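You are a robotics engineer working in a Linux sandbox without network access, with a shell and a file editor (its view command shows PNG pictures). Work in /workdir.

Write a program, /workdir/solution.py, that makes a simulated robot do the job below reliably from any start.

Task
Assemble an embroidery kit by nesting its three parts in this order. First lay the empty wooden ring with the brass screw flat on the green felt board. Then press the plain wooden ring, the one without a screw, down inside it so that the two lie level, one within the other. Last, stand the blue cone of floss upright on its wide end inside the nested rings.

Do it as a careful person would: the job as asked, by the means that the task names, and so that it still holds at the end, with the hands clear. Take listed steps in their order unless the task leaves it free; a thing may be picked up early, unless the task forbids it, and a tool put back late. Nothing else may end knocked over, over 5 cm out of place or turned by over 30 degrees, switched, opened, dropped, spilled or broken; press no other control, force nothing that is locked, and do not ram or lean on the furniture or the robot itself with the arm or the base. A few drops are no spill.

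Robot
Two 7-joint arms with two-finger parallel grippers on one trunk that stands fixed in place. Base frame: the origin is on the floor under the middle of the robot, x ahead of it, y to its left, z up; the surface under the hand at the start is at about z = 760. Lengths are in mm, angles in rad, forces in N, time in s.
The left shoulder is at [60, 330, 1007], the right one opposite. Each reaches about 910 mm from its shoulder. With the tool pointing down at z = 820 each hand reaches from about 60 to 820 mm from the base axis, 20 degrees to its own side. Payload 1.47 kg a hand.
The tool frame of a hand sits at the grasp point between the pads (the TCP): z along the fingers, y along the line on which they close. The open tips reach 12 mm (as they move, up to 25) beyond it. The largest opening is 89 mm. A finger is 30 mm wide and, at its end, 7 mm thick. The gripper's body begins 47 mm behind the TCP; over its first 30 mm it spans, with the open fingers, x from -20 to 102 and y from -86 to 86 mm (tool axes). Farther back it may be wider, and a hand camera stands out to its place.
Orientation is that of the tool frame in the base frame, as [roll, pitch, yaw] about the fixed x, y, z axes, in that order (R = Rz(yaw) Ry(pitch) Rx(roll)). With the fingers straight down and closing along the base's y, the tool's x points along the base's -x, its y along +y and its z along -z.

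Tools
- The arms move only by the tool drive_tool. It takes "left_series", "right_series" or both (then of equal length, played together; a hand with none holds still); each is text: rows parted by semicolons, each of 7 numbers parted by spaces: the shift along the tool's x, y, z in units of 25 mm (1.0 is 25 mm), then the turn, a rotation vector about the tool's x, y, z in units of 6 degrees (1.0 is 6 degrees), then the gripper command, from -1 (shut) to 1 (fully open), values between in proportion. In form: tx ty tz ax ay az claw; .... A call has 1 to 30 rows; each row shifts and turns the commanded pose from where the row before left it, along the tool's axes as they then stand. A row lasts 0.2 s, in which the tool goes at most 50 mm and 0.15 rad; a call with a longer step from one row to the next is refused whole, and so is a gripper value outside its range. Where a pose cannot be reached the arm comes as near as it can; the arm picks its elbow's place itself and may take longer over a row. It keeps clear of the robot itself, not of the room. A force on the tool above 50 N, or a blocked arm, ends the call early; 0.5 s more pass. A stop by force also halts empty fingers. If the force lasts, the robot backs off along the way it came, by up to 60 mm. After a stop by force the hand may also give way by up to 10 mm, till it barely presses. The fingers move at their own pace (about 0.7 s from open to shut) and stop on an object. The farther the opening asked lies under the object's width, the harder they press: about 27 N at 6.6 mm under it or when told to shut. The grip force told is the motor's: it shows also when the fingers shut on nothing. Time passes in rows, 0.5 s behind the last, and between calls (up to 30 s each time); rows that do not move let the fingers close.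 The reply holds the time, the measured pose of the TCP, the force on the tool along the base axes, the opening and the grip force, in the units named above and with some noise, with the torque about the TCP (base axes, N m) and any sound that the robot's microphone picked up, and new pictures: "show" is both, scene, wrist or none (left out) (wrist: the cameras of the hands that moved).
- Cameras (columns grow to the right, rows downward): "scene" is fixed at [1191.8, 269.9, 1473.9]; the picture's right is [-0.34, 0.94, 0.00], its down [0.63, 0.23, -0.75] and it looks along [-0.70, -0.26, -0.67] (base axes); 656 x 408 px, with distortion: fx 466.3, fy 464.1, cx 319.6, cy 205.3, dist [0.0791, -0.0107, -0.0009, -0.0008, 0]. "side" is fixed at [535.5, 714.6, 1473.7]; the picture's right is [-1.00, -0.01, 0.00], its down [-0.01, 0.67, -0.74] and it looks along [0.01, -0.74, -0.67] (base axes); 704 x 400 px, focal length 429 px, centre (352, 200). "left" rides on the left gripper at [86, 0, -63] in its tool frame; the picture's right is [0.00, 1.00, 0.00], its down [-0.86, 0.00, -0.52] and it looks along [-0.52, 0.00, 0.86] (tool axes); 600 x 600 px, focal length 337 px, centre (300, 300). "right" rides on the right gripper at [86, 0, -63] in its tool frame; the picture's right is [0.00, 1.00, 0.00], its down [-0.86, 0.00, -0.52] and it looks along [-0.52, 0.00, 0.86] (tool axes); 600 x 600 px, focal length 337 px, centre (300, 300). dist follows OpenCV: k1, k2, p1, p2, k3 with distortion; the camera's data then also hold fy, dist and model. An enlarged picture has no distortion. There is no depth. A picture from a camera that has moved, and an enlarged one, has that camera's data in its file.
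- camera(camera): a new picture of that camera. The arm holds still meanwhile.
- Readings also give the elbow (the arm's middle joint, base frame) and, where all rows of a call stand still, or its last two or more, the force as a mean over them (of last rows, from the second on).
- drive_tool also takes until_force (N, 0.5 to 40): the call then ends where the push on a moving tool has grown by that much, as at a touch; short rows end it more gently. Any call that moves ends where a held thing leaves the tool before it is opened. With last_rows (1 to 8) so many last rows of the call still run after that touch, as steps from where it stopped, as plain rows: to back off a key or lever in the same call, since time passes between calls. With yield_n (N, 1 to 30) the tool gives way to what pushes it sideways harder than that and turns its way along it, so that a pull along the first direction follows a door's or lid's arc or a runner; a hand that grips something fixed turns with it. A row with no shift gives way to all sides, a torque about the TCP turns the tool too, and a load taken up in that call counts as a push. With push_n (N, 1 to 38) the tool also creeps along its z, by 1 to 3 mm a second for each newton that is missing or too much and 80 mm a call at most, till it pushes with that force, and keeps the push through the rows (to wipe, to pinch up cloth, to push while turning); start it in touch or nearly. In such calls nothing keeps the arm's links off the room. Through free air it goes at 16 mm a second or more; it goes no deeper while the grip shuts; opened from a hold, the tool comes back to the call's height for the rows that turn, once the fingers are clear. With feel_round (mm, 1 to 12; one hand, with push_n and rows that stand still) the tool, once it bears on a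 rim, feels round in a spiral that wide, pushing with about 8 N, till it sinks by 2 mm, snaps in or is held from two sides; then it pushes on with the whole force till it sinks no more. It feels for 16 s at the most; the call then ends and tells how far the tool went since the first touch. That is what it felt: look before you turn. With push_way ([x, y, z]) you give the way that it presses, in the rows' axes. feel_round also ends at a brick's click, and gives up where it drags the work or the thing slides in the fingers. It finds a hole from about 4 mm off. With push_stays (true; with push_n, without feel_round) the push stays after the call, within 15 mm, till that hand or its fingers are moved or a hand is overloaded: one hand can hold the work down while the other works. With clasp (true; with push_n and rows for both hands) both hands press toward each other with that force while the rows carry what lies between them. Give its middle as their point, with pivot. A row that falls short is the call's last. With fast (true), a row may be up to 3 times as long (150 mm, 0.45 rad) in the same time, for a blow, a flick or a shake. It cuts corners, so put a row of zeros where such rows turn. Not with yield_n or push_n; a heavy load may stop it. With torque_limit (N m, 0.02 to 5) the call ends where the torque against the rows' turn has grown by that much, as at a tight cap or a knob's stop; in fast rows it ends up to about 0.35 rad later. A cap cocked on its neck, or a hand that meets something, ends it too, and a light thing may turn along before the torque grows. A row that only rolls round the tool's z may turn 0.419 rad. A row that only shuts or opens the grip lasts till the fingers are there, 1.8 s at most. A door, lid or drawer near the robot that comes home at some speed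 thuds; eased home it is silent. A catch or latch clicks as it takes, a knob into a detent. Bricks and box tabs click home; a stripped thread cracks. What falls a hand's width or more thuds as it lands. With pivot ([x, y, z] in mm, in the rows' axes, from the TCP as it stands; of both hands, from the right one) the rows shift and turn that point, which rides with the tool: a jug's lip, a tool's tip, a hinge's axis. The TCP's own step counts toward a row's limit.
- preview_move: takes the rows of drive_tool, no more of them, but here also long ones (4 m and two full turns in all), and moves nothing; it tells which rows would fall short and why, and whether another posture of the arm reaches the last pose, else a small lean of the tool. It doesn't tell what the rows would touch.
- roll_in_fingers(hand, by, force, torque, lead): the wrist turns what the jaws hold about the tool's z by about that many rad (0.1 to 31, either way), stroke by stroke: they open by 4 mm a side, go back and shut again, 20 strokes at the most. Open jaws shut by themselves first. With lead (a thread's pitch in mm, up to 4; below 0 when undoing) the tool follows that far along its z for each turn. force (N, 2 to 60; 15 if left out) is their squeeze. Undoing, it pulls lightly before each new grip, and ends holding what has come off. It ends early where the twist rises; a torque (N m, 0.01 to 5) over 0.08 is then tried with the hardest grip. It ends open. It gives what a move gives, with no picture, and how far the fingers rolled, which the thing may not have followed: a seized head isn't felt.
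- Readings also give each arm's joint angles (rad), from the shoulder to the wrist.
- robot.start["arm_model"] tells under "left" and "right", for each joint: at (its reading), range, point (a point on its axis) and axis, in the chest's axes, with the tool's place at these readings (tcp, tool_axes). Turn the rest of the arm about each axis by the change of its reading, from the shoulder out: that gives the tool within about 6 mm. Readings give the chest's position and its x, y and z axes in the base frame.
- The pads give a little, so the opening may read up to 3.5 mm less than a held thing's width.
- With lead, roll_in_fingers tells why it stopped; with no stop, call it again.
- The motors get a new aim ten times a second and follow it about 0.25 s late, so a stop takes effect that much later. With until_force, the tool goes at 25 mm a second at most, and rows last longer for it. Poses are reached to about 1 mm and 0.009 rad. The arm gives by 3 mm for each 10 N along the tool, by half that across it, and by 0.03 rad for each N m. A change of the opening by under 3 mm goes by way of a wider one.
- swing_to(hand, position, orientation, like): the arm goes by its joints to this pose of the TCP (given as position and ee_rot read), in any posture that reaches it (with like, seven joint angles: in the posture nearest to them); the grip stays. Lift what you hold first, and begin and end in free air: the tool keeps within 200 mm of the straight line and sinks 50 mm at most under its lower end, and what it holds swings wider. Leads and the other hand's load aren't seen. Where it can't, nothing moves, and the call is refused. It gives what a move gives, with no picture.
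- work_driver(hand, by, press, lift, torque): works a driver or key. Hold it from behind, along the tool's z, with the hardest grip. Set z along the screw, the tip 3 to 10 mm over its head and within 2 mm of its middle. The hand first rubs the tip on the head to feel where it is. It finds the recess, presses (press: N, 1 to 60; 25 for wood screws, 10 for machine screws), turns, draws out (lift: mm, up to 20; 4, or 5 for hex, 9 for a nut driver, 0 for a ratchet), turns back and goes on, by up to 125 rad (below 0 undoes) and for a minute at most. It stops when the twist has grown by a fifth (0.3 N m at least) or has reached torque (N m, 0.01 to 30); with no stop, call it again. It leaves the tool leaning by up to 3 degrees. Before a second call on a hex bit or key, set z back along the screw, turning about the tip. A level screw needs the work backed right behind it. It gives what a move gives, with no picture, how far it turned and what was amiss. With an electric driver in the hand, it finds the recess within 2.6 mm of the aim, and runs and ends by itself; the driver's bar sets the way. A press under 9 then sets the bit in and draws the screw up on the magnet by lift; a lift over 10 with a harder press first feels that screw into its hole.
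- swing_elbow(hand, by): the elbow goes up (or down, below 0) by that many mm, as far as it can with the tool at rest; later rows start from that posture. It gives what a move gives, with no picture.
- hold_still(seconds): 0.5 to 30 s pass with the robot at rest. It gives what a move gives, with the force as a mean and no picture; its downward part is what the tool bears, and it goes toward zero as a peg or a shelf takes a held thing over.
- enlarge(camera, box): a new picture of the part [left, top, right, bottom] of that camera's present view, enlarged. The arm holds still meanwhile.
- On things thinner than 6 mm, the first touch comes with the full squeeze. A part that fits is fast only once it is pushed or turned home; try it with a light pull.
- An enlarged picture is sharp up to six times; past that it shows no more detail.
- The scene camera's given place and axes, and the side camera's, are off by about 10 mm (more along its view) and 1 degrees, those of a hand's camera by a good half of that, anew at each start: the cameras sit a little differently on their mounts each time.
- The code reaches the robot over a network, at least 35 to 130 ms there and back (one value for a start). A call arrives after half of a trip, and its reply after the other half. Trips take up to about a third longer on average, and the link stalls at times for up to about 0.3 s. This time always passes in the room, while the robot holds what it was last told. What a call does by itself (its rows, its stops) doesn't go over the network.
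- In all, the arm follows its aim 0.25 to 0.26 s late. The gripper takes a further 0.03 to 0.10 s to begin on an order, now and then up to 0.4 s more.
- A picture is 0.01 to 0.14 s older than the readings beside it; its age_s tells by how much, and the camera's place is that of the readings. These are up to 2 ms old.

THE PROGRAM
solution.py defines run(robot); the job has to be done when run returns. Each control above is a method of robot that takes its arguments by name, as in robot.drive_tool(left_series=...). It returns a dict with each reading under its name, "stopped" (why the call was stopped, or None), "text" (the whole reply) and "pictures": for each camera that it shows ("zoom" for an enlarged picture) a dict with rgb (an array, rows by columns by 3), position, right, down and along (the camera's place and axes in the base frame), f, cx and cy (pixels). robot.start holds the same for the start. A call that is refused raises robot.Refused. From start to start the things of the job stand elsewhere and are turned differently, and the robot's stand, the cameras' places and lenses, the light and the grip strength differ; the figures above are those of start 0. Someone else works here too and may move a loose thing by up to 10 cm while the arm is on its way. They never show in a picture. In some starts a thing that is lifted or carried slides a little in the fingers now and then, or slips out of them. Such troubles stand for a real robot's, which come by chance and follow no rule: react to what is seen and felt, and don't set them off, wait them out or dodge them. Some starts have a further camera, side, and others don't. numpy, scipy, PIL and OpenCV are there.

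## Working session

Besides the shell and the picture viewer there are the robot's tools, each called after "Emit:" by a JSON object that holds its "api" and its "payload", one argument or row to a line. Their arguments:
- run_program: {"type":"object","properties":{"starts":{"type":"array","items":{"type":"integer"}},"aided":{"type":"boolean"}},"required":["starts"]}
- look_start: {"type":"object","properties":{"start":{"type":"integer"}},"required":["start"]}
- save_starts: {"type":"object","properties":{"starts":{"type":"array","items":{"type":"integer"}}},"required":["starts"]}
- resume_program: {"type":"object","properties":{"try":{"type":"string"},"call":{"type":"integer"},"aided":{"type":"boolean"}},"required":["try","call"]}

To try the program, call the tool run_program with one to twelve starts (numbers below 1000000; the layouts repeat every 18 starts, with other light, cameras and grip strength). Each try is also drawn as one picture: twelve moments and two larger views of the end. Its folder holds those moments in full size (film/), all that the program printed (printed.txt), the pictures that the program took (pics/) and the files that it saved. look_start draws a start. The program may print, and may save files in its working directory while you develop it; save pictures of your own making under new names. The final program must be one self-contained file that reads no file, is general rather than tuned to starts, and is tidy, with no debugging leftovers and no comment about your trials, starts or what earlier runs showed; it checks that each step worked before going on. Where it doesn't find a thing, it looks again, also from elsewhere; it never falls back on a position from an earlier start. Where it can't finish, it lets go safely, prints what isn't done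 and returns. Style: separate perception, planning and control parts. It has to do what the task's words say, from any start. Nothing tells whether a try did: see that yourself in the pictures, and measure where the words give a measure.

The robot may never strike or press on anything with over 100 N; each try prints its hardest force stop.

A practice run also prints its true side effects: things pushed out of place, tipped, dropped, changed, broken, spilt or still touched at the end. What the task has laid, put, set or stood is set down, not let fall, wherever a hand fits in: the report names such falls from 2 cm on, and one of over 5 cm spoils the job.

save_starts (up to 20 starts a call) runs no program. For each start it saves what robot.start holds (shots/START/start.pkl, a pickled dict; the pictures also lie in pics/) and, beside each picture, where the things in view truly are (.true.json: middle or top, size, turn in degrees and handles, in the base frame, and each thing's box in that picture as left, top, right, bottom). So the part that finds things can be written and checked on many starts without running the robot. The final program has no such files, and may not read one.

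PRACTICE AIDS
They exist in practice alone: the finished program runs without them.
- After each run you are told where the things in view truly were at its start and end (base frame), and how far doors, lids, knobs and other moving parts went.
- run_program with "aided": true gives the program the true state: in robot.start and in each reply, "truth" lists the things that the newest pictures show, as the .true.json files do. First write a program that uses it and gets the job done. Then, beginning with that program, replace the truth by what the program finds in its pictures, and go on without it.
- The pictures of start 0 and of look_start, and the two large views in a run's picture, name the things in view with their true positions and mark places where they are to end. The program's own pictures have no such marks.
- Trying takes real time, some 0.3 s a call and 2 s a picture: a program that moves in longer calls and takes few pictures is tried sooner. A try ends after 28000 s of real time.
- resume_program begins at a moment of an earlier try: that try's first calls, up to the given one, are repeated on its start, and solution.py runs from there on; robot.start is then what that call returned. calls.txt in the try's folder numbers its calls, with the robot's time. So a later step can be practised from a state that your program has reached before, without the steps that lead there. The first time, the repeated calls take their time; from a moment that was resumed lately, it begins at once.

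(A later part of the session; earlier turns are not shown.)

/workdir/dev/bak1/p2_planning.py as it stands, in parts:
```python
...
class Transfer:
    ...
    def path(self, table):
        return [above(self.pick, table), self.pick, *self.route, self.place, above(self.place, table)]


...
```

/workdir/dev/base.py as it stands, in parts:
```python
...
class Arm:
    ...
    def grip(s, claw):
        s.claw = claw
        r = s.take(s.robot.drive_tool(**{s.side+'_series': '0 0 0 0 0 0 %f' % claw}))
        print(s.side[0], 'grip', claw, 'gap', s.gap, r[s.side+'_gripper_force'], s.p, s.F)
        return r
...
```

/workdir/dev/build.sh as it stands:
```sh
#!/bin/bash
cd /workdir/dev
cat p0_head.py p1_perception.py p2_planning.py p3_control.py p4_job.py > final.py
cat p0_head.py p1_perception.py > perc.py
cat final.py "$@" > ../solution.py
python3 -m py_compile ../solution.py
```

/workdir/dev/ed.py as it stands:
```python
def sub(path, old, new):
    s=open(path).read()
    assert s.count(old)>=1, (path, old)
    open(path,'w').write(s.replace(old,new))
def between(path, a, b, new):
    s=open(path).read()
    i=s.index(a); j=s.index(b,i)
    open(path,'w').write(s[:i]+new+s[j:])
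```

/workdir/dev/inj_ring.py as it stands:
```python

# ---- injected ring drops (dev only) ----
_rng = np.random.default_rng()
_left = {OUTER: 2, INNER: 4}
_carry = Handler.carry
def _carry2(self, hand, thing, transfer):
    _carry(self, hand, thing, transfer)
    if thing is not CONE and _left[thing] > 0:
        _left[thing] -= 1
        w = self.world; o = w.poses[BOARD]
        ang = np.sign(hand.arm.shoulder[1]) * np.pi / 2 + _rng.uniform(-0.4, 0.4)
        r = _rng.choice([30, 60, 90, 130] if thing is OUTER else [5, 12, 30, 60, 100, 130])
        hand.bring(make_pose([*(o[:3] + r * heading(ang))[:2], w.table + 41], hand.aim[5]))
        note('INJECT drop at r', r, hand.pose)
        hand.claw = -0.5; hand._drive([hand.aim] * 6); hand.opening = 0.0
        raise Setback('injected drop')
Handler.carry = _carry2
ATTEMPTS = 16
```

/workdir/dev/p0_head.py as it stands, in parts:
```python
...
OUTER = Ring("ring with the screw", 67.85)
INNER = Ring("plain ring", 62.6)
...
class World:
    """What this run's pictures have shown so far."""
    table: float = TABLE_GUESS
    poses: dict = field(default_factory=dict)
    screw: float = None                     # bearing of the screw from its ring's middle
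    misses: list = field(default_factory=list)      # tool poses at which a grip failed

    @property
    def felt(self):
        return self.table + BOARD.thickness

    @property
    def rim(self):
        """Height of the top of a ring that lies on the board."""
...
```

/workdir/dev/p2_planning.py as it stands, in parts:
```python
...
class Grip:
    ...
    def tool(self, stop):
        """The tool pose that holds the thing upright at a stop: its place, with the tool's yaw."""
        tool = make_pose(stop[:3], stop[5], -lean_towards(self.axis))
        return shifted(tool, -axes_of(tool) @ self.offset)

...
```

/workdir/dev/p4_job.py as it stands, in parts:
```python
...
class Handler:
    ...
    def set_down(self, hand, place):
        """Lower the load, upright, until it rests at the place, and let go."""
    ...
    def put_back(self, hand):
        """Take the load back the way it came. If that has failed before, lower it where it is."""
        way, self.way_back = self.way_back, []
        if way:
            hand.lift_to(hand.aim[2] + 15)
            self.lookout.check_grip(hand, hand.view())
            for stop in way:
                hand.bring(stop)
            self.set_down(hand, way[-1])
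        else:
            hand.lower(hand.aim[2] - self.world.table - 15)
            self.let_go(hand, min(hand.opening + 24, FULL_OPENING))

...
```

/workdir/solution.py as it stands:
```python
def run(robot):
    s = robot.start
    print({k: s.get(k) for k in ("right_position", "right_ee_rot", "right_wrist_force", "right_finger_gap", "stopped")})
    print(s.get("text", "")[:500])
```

```bash
cd /workdir/dev; cat > /tmp/e.py <<'E'
import sys; sys.path.insert(0,'/workdir/dev')
from ed import *
sub('p4_job.py','''            self.set_down(hand, way[-1])
''','''            self.world.misses.append(hand.grip.tool(way[-1]))
            self.set_down(hand, way[-1])
''')
sub('p0_head.py','# tool poses at which a grip failed','# tool poses at which a grip did not serve')
sub('inj_ring.py','[5, 12, 30, 60, 100, 130]','[12, 30, 55, 60, 70, 85]')
sub('inj_ring.py','_left = {OUTER: 2, INNER: 4}','_left = {OUTER: 1, INNER: 1}')
sub('inj_ring.py','[30, 60, 90, 130] if','[90, 110, 130] if')
E
python3 /tmp/e.py; ./build.sh shim.py inj_ring.py
```

```text
(no output)
```

Emit:
{"api": "run_program", "payload": {
  "starts": [16,8,3,12],
  "aided": true
}}

```text
start 16: the program ran to its end; ended at 357 s after 185 calls; force stops 0; side effects: none; picture: runs/023_start16/film.png
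truly, at the start (base frame, mm): outer hoop ring middle [633.0, 168.0, 765.0], turned -75.0 degrees; felt bead board middle [548.0, 7.0, 764.0], turned -92.0 degrees; inner hoop ring middle [493.0, -386.0, 765.0], turned -17.0 degrees; outer ring top [619.0, 201.0, 760.0], turned -75.0 degrees; floss cone middle [780.0, 401.0, 808.0], turned -112.0 degrees; outer ring half middle [607.0, 243.0, 765.0], turned to 0.0 degrees (shut 0.0, open 3.0); outer ring screw middle [693.0, 214.0, 765.0], turned to 0.0 degrees (shut 0.0, open 2880.0)
truly, at the end (base frame, mm): outer hoop ring middle [565.0, -24.0, 773.0], turned -70.0 degrees; felt bead board middle [548.0, 7.0, 764.0], turned -92.0 degrees; inner hoop ring middle [548.0, 7.0, 773.0], turned -26.0 degrees; outer ring top [549.0, 7.0, 768.0], turned -70.0 degrees; floss cone middle [549.0, 8.0, 816.0], turned -111.0 degrees
truly, parts that move: outer ring half turns from 0 (shut) to 3 (open) degrees: 0 at the start, 0 to 0 on the way, 0 at the end; outer ring screw turns from 0 (shut) to 2880 (open) degrees: 0 at the start, 0 to 0 on the way, 0 at the end; hoop thumb screw turns from -360 (shut) to 360 (open) degrees: -0 at the start, -0 to -0 on the way, -0 at the end; practice hoop screw turns from -360 (shut) to 0 (open) degrees: 0 at the start, 0 to 0 on the way, 0 at the end; winder chuck turns from 0 (shut) to 360 (open) degrees: 0 at the start, 0 to 0 on the way, 0 at the end; winder crank turns from 0 (shut) to 360 (open) degrees: 0 at the start, 0 to 0 on the way, 0 at the end
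Setback: the ring with the screw has left the fingers
Setback: injected drop
Setback: injected drop
The kit is assembled.

start 8: the program ran to its end; ended at 337 s after 171 calls; force stops 0; side effects: none; picture: runs/023_start8/film.png
truly, at the start (base frame, mm): outer hoop ring middle [447.0, 260.0, 765.0], turned -142.0 degrees; felt bead board middle [708.0, -92.0, 764.0], turned 94.0 degrees; inner hoop ring middle [456.0, -334.0, 765.0], turned -113.0 degrees; outer ring top [472.0, 285.0, 760.0], turned -142.0 degrees; floss cone middle [665.0, 233.0, 808.0], turned 94.0 degrees; outer ring screw middle [512.0, 221.0, 765.0], turned to 0.0 degrees (shut 0.0, open 2880.0); outer ring half middle [506.0, 311.0, 765.0], turned to 0.0 degrees (shut 0.0, open 3.0)
truly, at the end (base frame, mm): outer hoop ring middle [683.0, -115.0, 773.0], turned -146.0 degrees; felt bead board middle [709.0, -92.0, 764.0], turned 94.0 degrees; inner hoop ring middle [708.0, -91.0, 773.0], turned -121.0 degrees; outer ring top [709.0, -92.0, 768.0], turned -146.0 degrees; floss cone middle [711.0, -93.0, 816.0], turned 79.0 degrees; winder crank middle [684.0, -680.0, 823.0], turned to 0.0 degrees (shut 0.0, open 360.0)
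truly, parts that move: outer ring screw turns from 0 (shut) to 2880 (open) degrees: 0 at the start, 0 to 0 on the way, 0 at the end; outer ring half turns from 0 (shut) to 3 (open) degrees: 0 at the start, 0 to 0 on the way, 0 at the end; winder crank turns from 0 (shut) to 360 (open) degrees: 0 at the start, 0 to 0 on the way, 0 at the end; practice hoop screw turns from -360 (shut) to 0 (open) degrees: 0 at the start, 0 to 0 on the way, -0 at the end; hoop thumb screw turns from -360 (shut) to 360 (open) degrees: -0 at the start, -0 to -0 on the way, -0 at the end; winder chuck turns from 0 (shut) to 360 (open) degrees: 0 at the start, 0 to 0 on the way, 0 at the end
Setback: injected drop
Setback: injected drop
The kit is assembled.

start 3: the program ran to its end; ended at 323 s after 171 calls; force stops 0; side effects: none; picture: runs/023_start3/film.png
truly, at the start (base frame, mm): outer hoop ring middle [435.0, 75.0, 765.0], turned 162.0 degrees; felt bead board middle [447.0, -216.0, 764.0], turned -5.0 degrees; inner hoop ring middle [497.0, -490.0, 765.0], turned -121.0 degrees; outer ring top [470.0, 69.0, 760.0], turned 162.0 degrees; floss cone middle [663.0, 313.0, 808.0], turned 6.0 degrees; outer ring half middle [511.0, 56.0, 765.0], turned to 0.0 degrees (shut 0.0, open 3.0); outer ring screw middle [440.0, 0.0, 765.0], turned to 0.0 degrees (shut 0.0, open 2880.0)
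truly, at the end (base frame, mm): outer hoop ring middle [413.0, -208.0, 773.0], turned 158.0 degrees; felt bead board middle [447.0, -216.0, 764.0], turned -5.0 degrees; inner hoop ring middle [448.0, -216.0, 773.0], turned -122.0 degrees; outer ring top [447.0, -216.0, 768.0], turned 158.0 degrees; floss cone middle [447.0, -216.0, 816.0], turned 5.0 degrees; outer ring screw middle [413.0, -284.0, 773.0], turned to 0.0 degrees (shut 0.0, open 2880.0); outer ring half middle [488.0, -232.0, 773.0], turned to 0.0 degrees (shut 0.0, open 3.0)
truly, parts that move: outer ring half turns from 0 (shut) to 3 (open) degrees: 0 at the start, 0 to 0 on the way, 0 at the end; outer ring screw turns from 0 (shut) to 2880 (open) degrees: 0 at the start, 0 to 0 on the way, 0 at the end; practice hoop screw turns from -360 (shut) to 0 (open) degrees: 0 at the start, 0 to 0 on the way, 0 at the end; hoop thumb screw turns from -360 (shut) to 360 (open) degrees: -0 at the start, -0 to -0 on the way, -0 at the end; winder chuck turns from 0 (shut) to 360 (open) degrees: 0 at the start, 0 to 0 on the way, 0 at the end; winder crank turns from 0 (shut) to 360 (open) degrees: 0 at the start, 0 to 0 on the way, 0 at the end
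Setback: injected drop
Setback: injected drop
The kit is assembled.

start 12: the program ran to its end; ended at 416 s after 222 calls; force stops 0; side effects: none; picture: runs/023_start12/film.png
truly, at the start (base frame, mm): outer hoop ring middle [594.0, 168.0, 765.0], turned -99.0 degrees; felt bead board middle [510.0, -58.0, 764.0], turned 9.0 degrees; inner hoop ring middle [435.0, -528.0, 765.0], turned 91.0 degrees; outer ring top [595.0, 203.0, 760.0], turned -99.0 degrees; floss cone middle [706.0, 297.0, 808.0], turned 93.0 degrees; outer ring half middle [602.0, 246.0, 765.0], turned to 0.0 degrees (shut 0.0, open 3.0); outer ring screw middle [668.0, 184.0, 765.0], turned to 0.0 degrees (shut 0.0, open 2880.0); practice hoop middle [740.0, -348.0, 765.0], turned -70.0 degrees; linen cloth middle [786.0, 84.0, 764.0]; tiger embroidery hoop middle [814.0, 51.0, 767.0], turned -90.0 degrees
truly, at the end (base frame, mm): outer hoop ring middle [510.0, -94.0, 773.0], turned -97.0 degrees; felt bead board middle [510.0, -58.0, 764.0], turned 9.0 degrees; inner hoop ring middle [509.0, -59.0, 773.0], turned 93.0 degrees; outer ring top [510.0, -59.0, 768.0], turned -97.0 degrees; floss cone middle [512.0, -56.0, 816.0], turned 95.0 degrees
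truly, parts that move: outer ring half turns from 0 (shut) to 3 (open) degrees: 0 at the start, 0 to 0 on the way, 0 at the end; outer ring screw turns from 0 (shut) to 2880 (open) degrees: 0 at the start, 0 to 0 on the way, 0 at the end; hoop thumb screw turns from -360 (shut) to 360 (open) degrees: -0 at the start, -0 to -0 on the way, -0 at the end; winder chuck turns from 0 (shut) to 360 (open) degrees: 0 at the start, 0 to 0 on the way, 0 at the end; winder crank turns from 0 (shut) to 360 (open) degrees: 0 at the start, 0 to 0 on the way, 0 at the end; practice hoop screw turns from -360 (shut) to 0 (open) degrees: 0 at the start, 0 to 0 on the way, 0 at the end
Setback: injected drop
Setback: the plain ring has left the fingers
Setback: injected drop
Setback: the blue cone has left the fingers
The kit is assembled.
```

```bash
cd /workdir/runs; for r in 023_start16 023_start8 023_start3 023_start12; do echo $r; grep -E "INJECT|plan .* (plain|ring)|check_grip|try_ins" $r/notes.txt | awk '/INJECT/{n++} n>=1' | grep -vE "gap 4[0-9]" | sed 's/array//g; s/  */ /g; s/INJECT drop at \(r [0-9]*\).*/DROP \1/; s/ring with the screw/O/; s/plain ring/I/; s/), [0-9], .*//; s/check_grip (.* s\([0-9.]*\)) off .* axis/grip s\1/; s/outer.*//' | cut -c1-100 | tr '\n' '|' | cut -c1-900; echo; done
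```

```text
023_start16
[55] DROP r 110|[67] plan left O (([488.11, 126.01, 792.89, -0.01, 0.09, 1.46]|[75] grip s0.082 [-0.01 0. 1. ] gap 5.3|[78] grip s0.001 [-0. 0. 1.] gap 5.3|[99] plan right I (([ 430.97, -376.87, 790.51, 0.01, 0.01, -1.74]|[107] grip s0.005 [-0. 0. 1.] gap 6.2|[110] DROP r 85|[124] plan right I (([510.68, -67.57, 806.7 , -0.07, 0.18, -1.73]|[132] grip s0.174 [-0.02 -0.01 1. ] gap 5.7|[137] grip s0.011 [-0.01 -0.01 1. ] gap 5.7|[139] try_insertion True |

023_start8
[48] DROP r 130|[62] plan right O (([ 659.92, -230.11, 797.2 , 0. , 0.01, -4.6 ]|[70] grip s0.011 [0.01 0.01 1. ] gap 5.5|[73] grip s0.017 [0.03 0. 1. ] gap 5.5|[84] plan right I (([ 402.35, -366.53, 790.79, -0. , 0. , -4.18]|[92] grip s0.008 [-0.01 -0. 1. ] gap 5.9|[95] DROP r 85|[109] plan right I (([ 620.76, -188.21, 803.92, -0.04, -0.07, -4.51]|[117] grip s0.091 [-0.01 0. 1. ] gap 5.8|[122] grip s0.016 [ 0. -0. 1.] gap 5.8|[124] try_insertion True |

023_start3
[48] DROP r 90|[62] plan right O (([ 401.33, -258.21, 803.48, -0.1 , 0.1 , -2.45]|[70] grip s0.135 [ 0.01 -0. 1. ] gap 5.5|[73] grip s0.003 [ 0. -0. 1.] gap 5.5|[84] plan right I (([ 434.4 , -482.94, 790.17, 0.01, 0. , -1.69]|[92] grip s0.005 [-0. -0. 1.] gap 6.2|[95] DROP r 70|[109] plan right I (([ 401.61, -229.1 , 811.13, -0.11, 0.09, -2.78]|[117] grip s0.135 [-0.01 -0.01 1. ] gap 6.1|[122] grip s0.002 [-0. -0. 1.] gap 6.1|[125] try_insertion True |

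023_start12
[48] DROP r 90|[63] plan right O (([459.76, 19.7 , 797.29, -0.04, -0.09, -1.41]|[71] grip s0.105 [-0. -0. 1.] gap 5.8|[74] grip s0.006 [ 0. -0. 1.] gap 5.8|[85] plan right I (([ 374.2 , -539.25, 791.34, -0.01, -0. , -1.36]|[93] grip s0.008 [-0.01 -0. 1. ] gap 6.0|[111] plan right I (([ 373.85, -502.58, 791.44, -0.01, -0. , -1.5 ]|[119] grip s0.008 [-0.01 0. 1. ] gap 6.0|[122] DROP r 12|[136] plan right I (([446.45, -66.66, 812.39, -0.06, -0.14, -1.53]|[144] grip s0.152 [-0. -0.01 1. ] gap 5.8|[149] grip s0.007 [ 0.01 -0. 1. ] gap 5.8|[151] try_insertion True |
```

```bash
cd /workdir/dev; ./build.sh; cmp final.py ../solution.py && md5sum ../solution.py; awk 'length>115{print FNR": "length}' ../solution.py; cp ../solution.py good_024.py
```

```text
7d415e61122e71d9b3983d529a4ce9f0  ../solution.py
```

Emit:
{"api": "run_program", "payload": {
  "starts": [200,201,202,203,204,205,206,207,208]
}}

```text
start 200: the program ran to its end; ended at 228 s after 120 calls; force stops 0; side effects: none; picture: runs/024_start200/film.png
truly, at the start (base frame, mm): outer hoop ring middle [425.0, 249.0, 765.0], turned -95.0 degrees; felt bead board middle [425.0, 13.0, 764.0], turned 151.0 degrees; inner hoop ring middle [447.0, -338.0, 765.0], turned -23.0 degrees; outer ring top [423.0, 284.0, 760.0], turned -95.0 degrees; floss cone middle [610.0, 376.0, 808.0], turned 92.0 degrees; outer ring half middle [426.0, 327.0, 765.0], turned to 0.0 degrees (shut 0.0, open 3.0); outer ring screw middle [497.0, 271.0, 765.0], turned to 0.0 degrees (shut 0.0, open 2880.0)
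truly, at the end (base frame, mm): outer hoop ring middle [427.0, -22.0, 773.0], turned -96.0 degrees; felt bead board middle [425.0, 13.0, 764.0], turned 151.0 degrees; inner hoop ring middle [425.0, 13.0, 773.0], turned -22.0 degrees; outer ring top [426.0, 13.0, 768.0], turned -96.0 degrees; floss cone middle [423.0, 15.0, 816.0], turned 95.0 degrees; winder crank middle [634.0, -630.0, 823.0], turned to 0.0 degrees (shut 0.0, open 360.0); winder chuck middle [665.0, -530.0, 806.0], turned to 0.0 degrees (shut 0.0, open 360.0); floss cone middle [665.0, -420.0, 824.0], turned -90.0 degrees
truly, parts that move: outer ring half turns from 0 (shut) to 3 (open) degrees: 0 at the start, 0 to 0 on the way, 0 at the end; outer ring screw turns from 0 (shut) to 2880 (open) degrees: 0 at the start, 0 to 0 on the way, 0 at the end; winder crank turns from 0 (shut) to 360 (open) degrees: 0 at the start, 0 to 0 on the way, 0 at the end; winder chuck turns from 0 (shut) to 360 (open) degrees: 0 at the start, 0 to 0 on the way, 0 at the end; hoop thumb screw turns from -360 (shut) to 360 (open) degrees: -0 at the start, -0 to -0 on the way, -0 at the end; practice hoop screw turns from -360 (shut) to 0 (open) degrees: 0 at the start, 0 to 0 on the way, 0 at the end
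The kit is assembled.

start 201: the program ran to its end; ended at 241 s after 120 calls; force stops 0; side effects: none; picture: runs/024_start201/film.png
truly, at the start (base frame, mm): outer hoop ring middle [435.0, 75.0, 765.0], turned 162.0 degrees; felt bead board middle [447.0, -216.0, 764.0], turned -5.0 degrees; inner hoop ring middle [497.0, -490.0, 765.0], turned -121.0 degrees; outer ring top [470.0, 69.0, 760.0], turned 162.0 degrees; floss cone middle [663.0, 313.0, 808.0], turned 6.0 degrees; outer ring half middle [511.0, 56.0, 765.0], turned to 0.0 degrees (shut 0.0, open 3.0); outer ring screw middle [440.0, 0.0, 765.0], turned to 0.0 degrees (shut 0.0, open 2880.0); linen cloth middle [786.0, 84.0, 764.0]
truly, at the end (base frame, mm): outer hoop ring middle [413.0, -207.0, 773.0], turned 158.0 degrees; felt bead board middle [447.0, -216.0, 764.0], turned -5.0 degrees; inner hoop ring middle [447.0, -215.0, 773.0], turned -117.0 degrees; outer ring top [447.0, -216.0, 768.0], turned 158.0 degrees; floss cone middle [448.0, -216.0, 816.0], turned 5.0 degrees; outer ring screw middle [412.0, -282.0, 773.0], turned to 0.0 degrees (shut 0.0, open 2880.0); outer ring half middle [487.0, -232.0, 773.0], turned to 0.0 degrees (shut 0.0, open 3.0)
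truly, parts that move: outer ring half turns from 0 (shut) to 3 (open) degrees: 0 at the start, 0 to 0 on the way, 0 at the end; outer ring screw turns from 0 (shut) to 2880 (open) degrees: 0 at the start, 0 to 0 on the way, 0 at the end; practice hoop screw turns from -360 (shut) to 0 (open) degrees: 0 at the start, 0 to 0 on the way, 0 at the end; hoop thumb screw turns from -360 (shut) to 360 (open) degrees: -0 at the start, -0 to -0 on the way, -0 at the end; winder chuck turns from 0 (shut) to 360 (open) degrees: 0 at the start, 0 to 0 on the way, 0 at the end; winder crank turns from 0 (shut) to 360 (open) degrees: 0 at the start, 0 to 0 on the way, 0 at the end
The kit is assembled.

start 202: the program ran to its end; ended at 239 s after 120 calls; force stops 0; side effects: none; picture: runs/024_start202/film.png
truly, at the start (base frame, mm): outer hoop ring middle [531.0, 279.0, 765.0], turned 50.0 degrees; felt bead board middle [480.0, -46.0, 764.0], turned 44.0 degrees; inner hoop ring middle [474.0, -358.0, 765.0], turned -29.0 degrees; outer ring top [512.0, 249.0, 760.0], turned 50.0 degrees; floss cone middle [700.0, 445.0, 808.0], turned 102.0 degrees; outer ring screw middle [459.0, 302.0, 765.0], turned to 0.0 degrees (shut 0.0, open 2880.0); outer ring half middle [485.0, 215.0, 765.0], turned to 0.0 degrees (shut 0.0, open 3.0); practice hoop middle [740.0, -248.0, 765.0], turned -70.0 degrees
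truly, at the end (base frame, mm): outer hoop ring middle [497.0, -15.0, 773.0], turned 53.0 degrees; felt bead board middle [480.0, -46.0, 764.0], turned 44.0 degrees; inner hoop ring middle [479.0, -46.0, 773.0], turned -25.0 degrees; outer ring top [479.0, -46.0, 768.0], turned 53.0 degrees; floss cone middle [480.0, -47.0, 816.0], turned 102.0 degrees; winder crank middle [684.0, -630.0, 823.0], turned to 0.0 degrees (shut 0.0, open 360.0)
truly, parts that move: outer ring screw turns from 0 (shut) to 2880 (open) degrees: 0 at the start, 0 to 0 on the way, 0 at the end; outer ring half turns from 0 (shut) to 3 (open) degrees: 0 at the start, 0 to 0 on the way, 0 at the end; winder crank turns from 0 (shut) to 360 (open) degrees: 0 at the start, 0 to 0 on the way, 0 at the end; hoop thumb screw turns from -360 (shut) to 360 (open) degrees: -0 at the start, -0 to -0 on the way, -0 at the end; winder chuck turns from 0 (shut) to 360 (open) degrees: 0 at the start, 0 to 0 on the way, 0 at the end; practice hoop screw turns from -360 (shut) to 0 (open) degrees: 0 at the start, 0 to 0 on the way, 0 at the end
The kit is assembled.

start 203: the program ran to its end; ended at 251 s after 121 calls; force stops 0; side effects: none; picture: runs/024_start203/film.png
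truly, at the start (base frame, mm): outer hoop ring middle [430.0, 170.0, 765.0], turned -22.0 degrees; felt bead board middle [570.0, -20.0, 764.0], turned -90.0 degrees; inner hoop ring middle [403.0, -379.0, 765.0], turned -128.0 degrees; outer ring top [396.0, 179.0, 760.0], turned -22.0 degrees; floss cone middle [684.0, 371.0, 808.0], turned 25.0 degrees; outer ring screw middle [430.0, 246.0, 765.0], turned to 0.0 degrees (shut 0.0, open 2880.0); outer ring half middle [356.0, 195.0, 765.0], turned to 0.0 degrees (shut 0.0, open 3.0); practice hoop middle [690.0, -248.0, 765.0], turned -70.0 degrees; practice hoop screw middle [767.0, -227.0, 765.0], turned to 0.0 degrees (shut -360.0, open 0.0); floss cone middle [665.0, -420.0, 824.0], turned -90.0 degrees
truly, at the end (base frame, mm): outer hoop ring middle [604.0, -30.0, 773.0], turned -25.0 degrees; felt bead board middle [570.0, -20.0, 764.0], turned -90.0 degrees; inner hoop ring middle [571.0, -21.0, 773.0], turned -122.0 degrees; outer ring top [571.0, -20.0, 768.0], turned -25.0 degrees; floss cone middle [572.0, -17.0, 816.0], turned 26.0 degrees; winder crank middle [634.0, -630.0, 823.0], turned to 0.0 degrees (shut 0.0, open 360.0); winder chuck middle [665.0, -530.0, 806.0], turned to 0.0 degrees (shut 0.0, open 360.0); floss cone middle [665.0, -420.0, 824.0], turned -90.0 degrees
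truly, parts that move: outer ring screw turns from 0 (shut) to 2880 (open) degrees: 0 at the start, 0 to 0 on the way, 0 at the end; outer ring half turns from 0 (shut) to 3 (open) degrees: 0 at the start, 0 to 0 on the way, 0 at the end; practice hoop screw turns from -360 (shut) to 0 (open) degrees: 0 at the start, 0 to 0 on the way, 0 at the end; winder crank turns from 0 (shut) to 360 (open) degrees: 0 at the start, 0 to 0 on the way, 0 at the end; winder chuck turns from 0 (shut) to 360 (open) degrees: 0 at the start, 0 to 0 on the way, 0 at the end; hoop thumb screw turns from -360 (shut) to 360 (open) degrees: -0 at the start, -0 to -0 on the way, -0 at the end
The kit is assembled.

start 204: the program ran to its end; ended at 246 s after 119 calls; force stops 0; side effects: none; picture: runs/024_start204/film.png
truly, at the start (base frame, mm): outer hoop ring middle [625.0, 296.0, 765.0], turned 159.0 degrees; felt bead board middle [555.0, 32.0, 764.0], turned 89.0 degrees; inner hoop ring middle [483.0, -380.0, 765.0], turned -87.0 degrees; outer ring top [659.0, 288.0, 760.0], turned 159.0 degrees; floss cone middle [764.0, 331.0, 808.0], turned 169.0 degrees; outer ring screw middle [626.0, 220.0, 765.0], turned to 0.0 degrees (shut 0.0, open 2880.0)
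truly, at the end (base frame, mm): outer hoop ring middle [522.0, 42.0, 773.0], turned 154.0 degrees; felt bead board middle [555.0, 32.0, 764.0], turned 89.0 degrees; inner hoop ring middle [555.0, 31.0, 773.0], turned -90.0 degrees; outer ring top [555.0, 31.0, 768.0], turned 154.0 degrees; floss cone middle [555.0, 33.0, 816.0], turned 167.0 degrees
truly, parts that move: outer ring screw turns from 0 (shut) to 2880 (open) degrees: 0 at the start, 0 to 0 on the way, 0 at the end; outer ring half turns from 0 (shut) to 3 (open) degrees: 0 at the start, 0 to 0 on the way, 0 at the end; hoop thumb screw turns from -360 (shut) to 360 (open) degrees: -0 at the start, -0 to -0 on the way, -0 at the end; winder chuck turns from 0 (shut) to 360 (open) degrees: 0 at the start, 0 to 0 on the way, 0 at the end; winder crank turns from 0 (shut) to 360 (open) degrees: 0 at the start, 0 to 0 on the way, 0 at the end
The kit is assembled.

start 205: the program ran to its end; ended at 284 s after 148 calls; force stops 0; side effects: none; picture: runs/024_start205/film.png
truly, at the start (base frame, mm): outer hoop ring middle [502.0, 228.0, 765.0], turned 28.0 degrees; felt bead board middle [529.0, -43.0, 764.0], turned 171.0 degrees; inner hoop ring middle [546.0, -300.0, 765.0], turned 86.0 degrees; outer ring top [474.0, 207.0, 760.0], turned 28.0 degrees; floss cone middle [727.0, 271.0, 808.0], turned 114.0 degrees; outer ring screw middle [444.0, 276.0, 765.0], turned to 0.0 degrees (shut 0.0, open 2880.0); outer ring half middle [436.0, 186.0, 765.0], turned to 0.0 degrees (shut 0.0, open 3.0)
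truly, at the end (base frame, mm): outer hoop ring middle [555.0, -20.0, 773.0], turned 36.0 degrees; felt bead board middle [529.0, -43.0, 764.0], turned 171.0 degrees; inner hoop ring middle [529.0, -44.0, 773.0], turned 91.0 degrees; outer ring top [530.0, -44.0, 768.0], turned 36.0 degrees; floss cone middle [530.0, -45.0, 816.0], turned 98.0 degrees
truly, parts that move: outer ring screw turns from 0 (shut) to 2880 (open) degrees: 0 at the start, 0 to 0 on the way, 0 at the end; outer ring half turns from 0 (shut) to 3 (open) degrees: 0 at the start, 0 to 0 on the way, 0 at the end; practice hoop screw turns from -360 (shut) to 0 (open) degrees: 0 at the start, 0 to 0 on the way, 0 at the end; hoop thumb screw turns from -360 (shut) to 360 (open) degrees: -0 at the start, -0 to -0 on the way, -0 at the end; winder chuck turns from 0 (shut) to 360 (open) degrees: 0 at the start, 0 to 0 on the way, 0 at the end; winder crank turns from 0 (shut) to 360 (open) degrees: 0 at the start, 0 to 0 on the way, 0 at the end
Setback: the ring with the screw has left the fingers
The kit is assembled.

start 206: the program ran to its end; ended at 402 s after 217 calls; force stops 0; side effects: none; picture: runs/024_start206/film.png
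truly, at the start (base frame, mm): outer hoop ring middle [447.0, 260.0, 765.0], turned -142.0 degrees; felt bead board middle [708.0, -92.0, 764.0], turned 94.0 degrees; inner hoop ring middle [456.0, -334.0, 765.0], turned -113.0 degrees; outer ring top [472.0, 285.0, 760.0], turned -142.0 degrees; floss cone middle [665.0, 233.0, 808.0], turned 94.0 degrees; outer ring half middle [506.0, 311.0, 765.0], turned to 0.0 degrees (shut 0.0, open 3.0); outer ring screw middle [512.0, 221.0, 765.0], turned to 0.0 degrees (shut 0.0, open 2880.0)
truly, at the end (base frame, mm): outer hoop ring middle [687.0, -120.0, 773.0], turned -138.0 degrees; felt bead board middle [708.0, -92.0, 764.0], turned 94.0 degrees; inner hoop ring middle [709.0, -92.0, 773.0], turned -110.0 degrees; outer ring top [710.0, -92.0, 768.0], turned -138.0 degrees; floss cone middle [711.0, -92.0, 816.0], turned 97.0 degrees; winder crank middle [684.0, -680.0, 823.0], turned to 0.0 degrees (shut 0.0, open 360.0)
truly, parts that move: outer ring half turns from 0 (shut) to 3 (open) degrees: 0 at the start, 0 to 0 on the way, 0 at the end; outer ring screw turns from 0 (shut) to 2880 (open) degrees: 0 at the start, 0 to 0 on the way, 0 at the end; winder crank turns from 0 (shut) to 360 (open) degrees: 0 at the start, 0 to 0 on the way, 0 at the end; hoop thumb screw turns from -360 (shut) to 360 (open) degrees: -0 at the start, -0 to -0 on the way, -0 at the end; practice hoop screw turns from -360 (shut) to 0 (open) degrees: 0 at the start, 0 to 0 on the way, 0 at the end; winder chuck turns from 0 (shut) to 360 (open) degrees: 0 at the start, 0 to 0 on the way, 0 at the end
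Setback: the ring with the screw has left the fingers
Setback: the ring with the screw has left the fingers
Setback: the ring with the screw has left the fingers
Setback: the plain ring has left the fingers
The kit is assembled.

start 207: the program ran to its end; ended at 314 s after 172 calls; force stops 0; side effects: none; picture: runs/024_start207/film.png
truly, at the start (base frame, mm): outer hoop ring middle [516.0, 152.0, 765.0], turned -24.0 degrees; felt bead board middle [507.0, -112.0, 764.0], turned -93.0 degrees; inner hoop ring middle [490.0, -458.0, 765.0], turned -145.0 degrees; outer ring top [482.0, 162.0, 760.0], turned -24.0 degrees; floss cone middle [670.0, 308.0, 808.0], turned -102.0 degrees; outer ring screw middle [519.0, 227.0, 765.0], turned to 0.0 degrees (shut 0.0, open 2880.0); outer ring half middle [442.0, 180.0, 765.0], turned to 0.0 degrees (shut 0.0, open 3.0); linen cloth middle [786.0, 84.0, 764.0]; practice hoop middle [740.0, -348.0, 765.0], turned -70.0 degrees
truly, at the end (base frame, mm): outer hoop ring middle [541.0, -121.0, 773.0], turned -24.0 degrees; felt bead board middle [507.0, -112.0, 764.0], turned -93.0 degrees; inner hoop ring middle [508.0, -111.0, 773.0], turned -135.0 degrees; outer ring top [507.0, -111.0, 768.0], turned -24.0 degrees; floss cone middle [509.0, -111.0, 816.0], turned -98.0 degrees
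truly, parts that move: outer ring screw turns from 0 (shut) to 2880 (open) degrees: 0 at the start, 0 to 0 on the way, 0 at the end; outer ring half turns from 0 (shut) to 3 (open) degrees: 0 at the start, 0 to 0 on the way, 0 at the end; practice hoop screw turns from -360 (shut) to 0 (open) degrees: 0 at the start, 0 to 0 on the way, 0 at the end; hoop thumb screw turns from -360 (shut) to 360 (open) degrees: -0 at the start, -0 to -0 on the way, -0 at the end; winder crank turns from 0 (shut) to 360 (open) degrees: 0 at the start, 0 to 0 on the way, 0 at the end; winder chuck turns from 0 (shut) to 360 (open) degrees: 0 at the start, 0 to 0 on the way, 0 at the end
Setback: the plain ring has left the fingers
Setback: the blue cone has left the fingers
The kit is assembled.

start 208: the program ran to its end; ended at 333 s after 176 calls; force stops 0; side effects: none; picture: runs/024_start208/film.png
truly, at the start (base frame, mm): outer hoop ring middle [488.0, 293.0, 765.0], turned -150.0 degrees; felt bead board middle [480.0, -29.0, 764.0], turned 5.0 degrees; inner hoop ring middle [530.0, -353.0, 765.0], turned 10.0 degrees; outer ring top [516.0, 315.0, 760.0], turned -150.0 degrees; floss cone middle [632.0, 430.0, 808.0], turned -52.0 degrees; outer ring half middle [553.0, 337.0, 765.0], turned to 0.0 degrees (shut 0.0, open 3.0); outer ring screw middle [548.0, 247.0, 765.0], turned to 0.0 degrees (shut 0.0, open 2880.0); linen square middle [780.0, 645.0, 773.0]; wool pressing mat middle [775.0, 650.0, 766.0], turned -89.0 degrees
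truly, at the end (base frame, mm): outer hoop ring middle [452.0, -49.0, 773.0], turned -153.0 degrees; felt bead board middle [480.0, -29.0, 764.0], turned 5.0 degrees; inner hoop ring middle [481.0, -29.0, 773.0], turned 14.0 degrees; outer ring top [481.0, -28.0, 768.0], turned -153.0 degrees; floss cone middle [482.0, -30.0, 816.0], turned -61.0 degrees; winder crank middle [684.0, -630.0, 823.0], turned to 0.0 degrees (shut 0.0, open 360.0)
truly, parts that move: outer ring half turns from 0 (shut) to 3 (open) degrees: 0 at the start, 0 to 0 on the way, 0 at the end; outer ring screw turns from 0 (shut) to 2880 (open) degrees: 0 at the start, 0 to 0 on the way, 0 at the end; winder crank turns from 0 (shut) to 360 (open) degrees: 0 at the start, 0 to 0 on the way, 0 at the end; practice hoop screw turns from -360 (shut) to 0 (open) degrees: 0 at the start, 0 to 0 on the way, 0 at the end; hoop thumb screw turns from -360 (shut) to 360 (open) degrees: -0 at the start, -0 to -0 on the way, -0 at the end; winder chuck turns from 0 (shut) to 360 (open) degrees: 0 at the start, 0 to 0 on the way, 0 at the end
Setback: the blue cone has left the fingers
Setback: the blue cone has left the fingers
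The kit is assembled.
```

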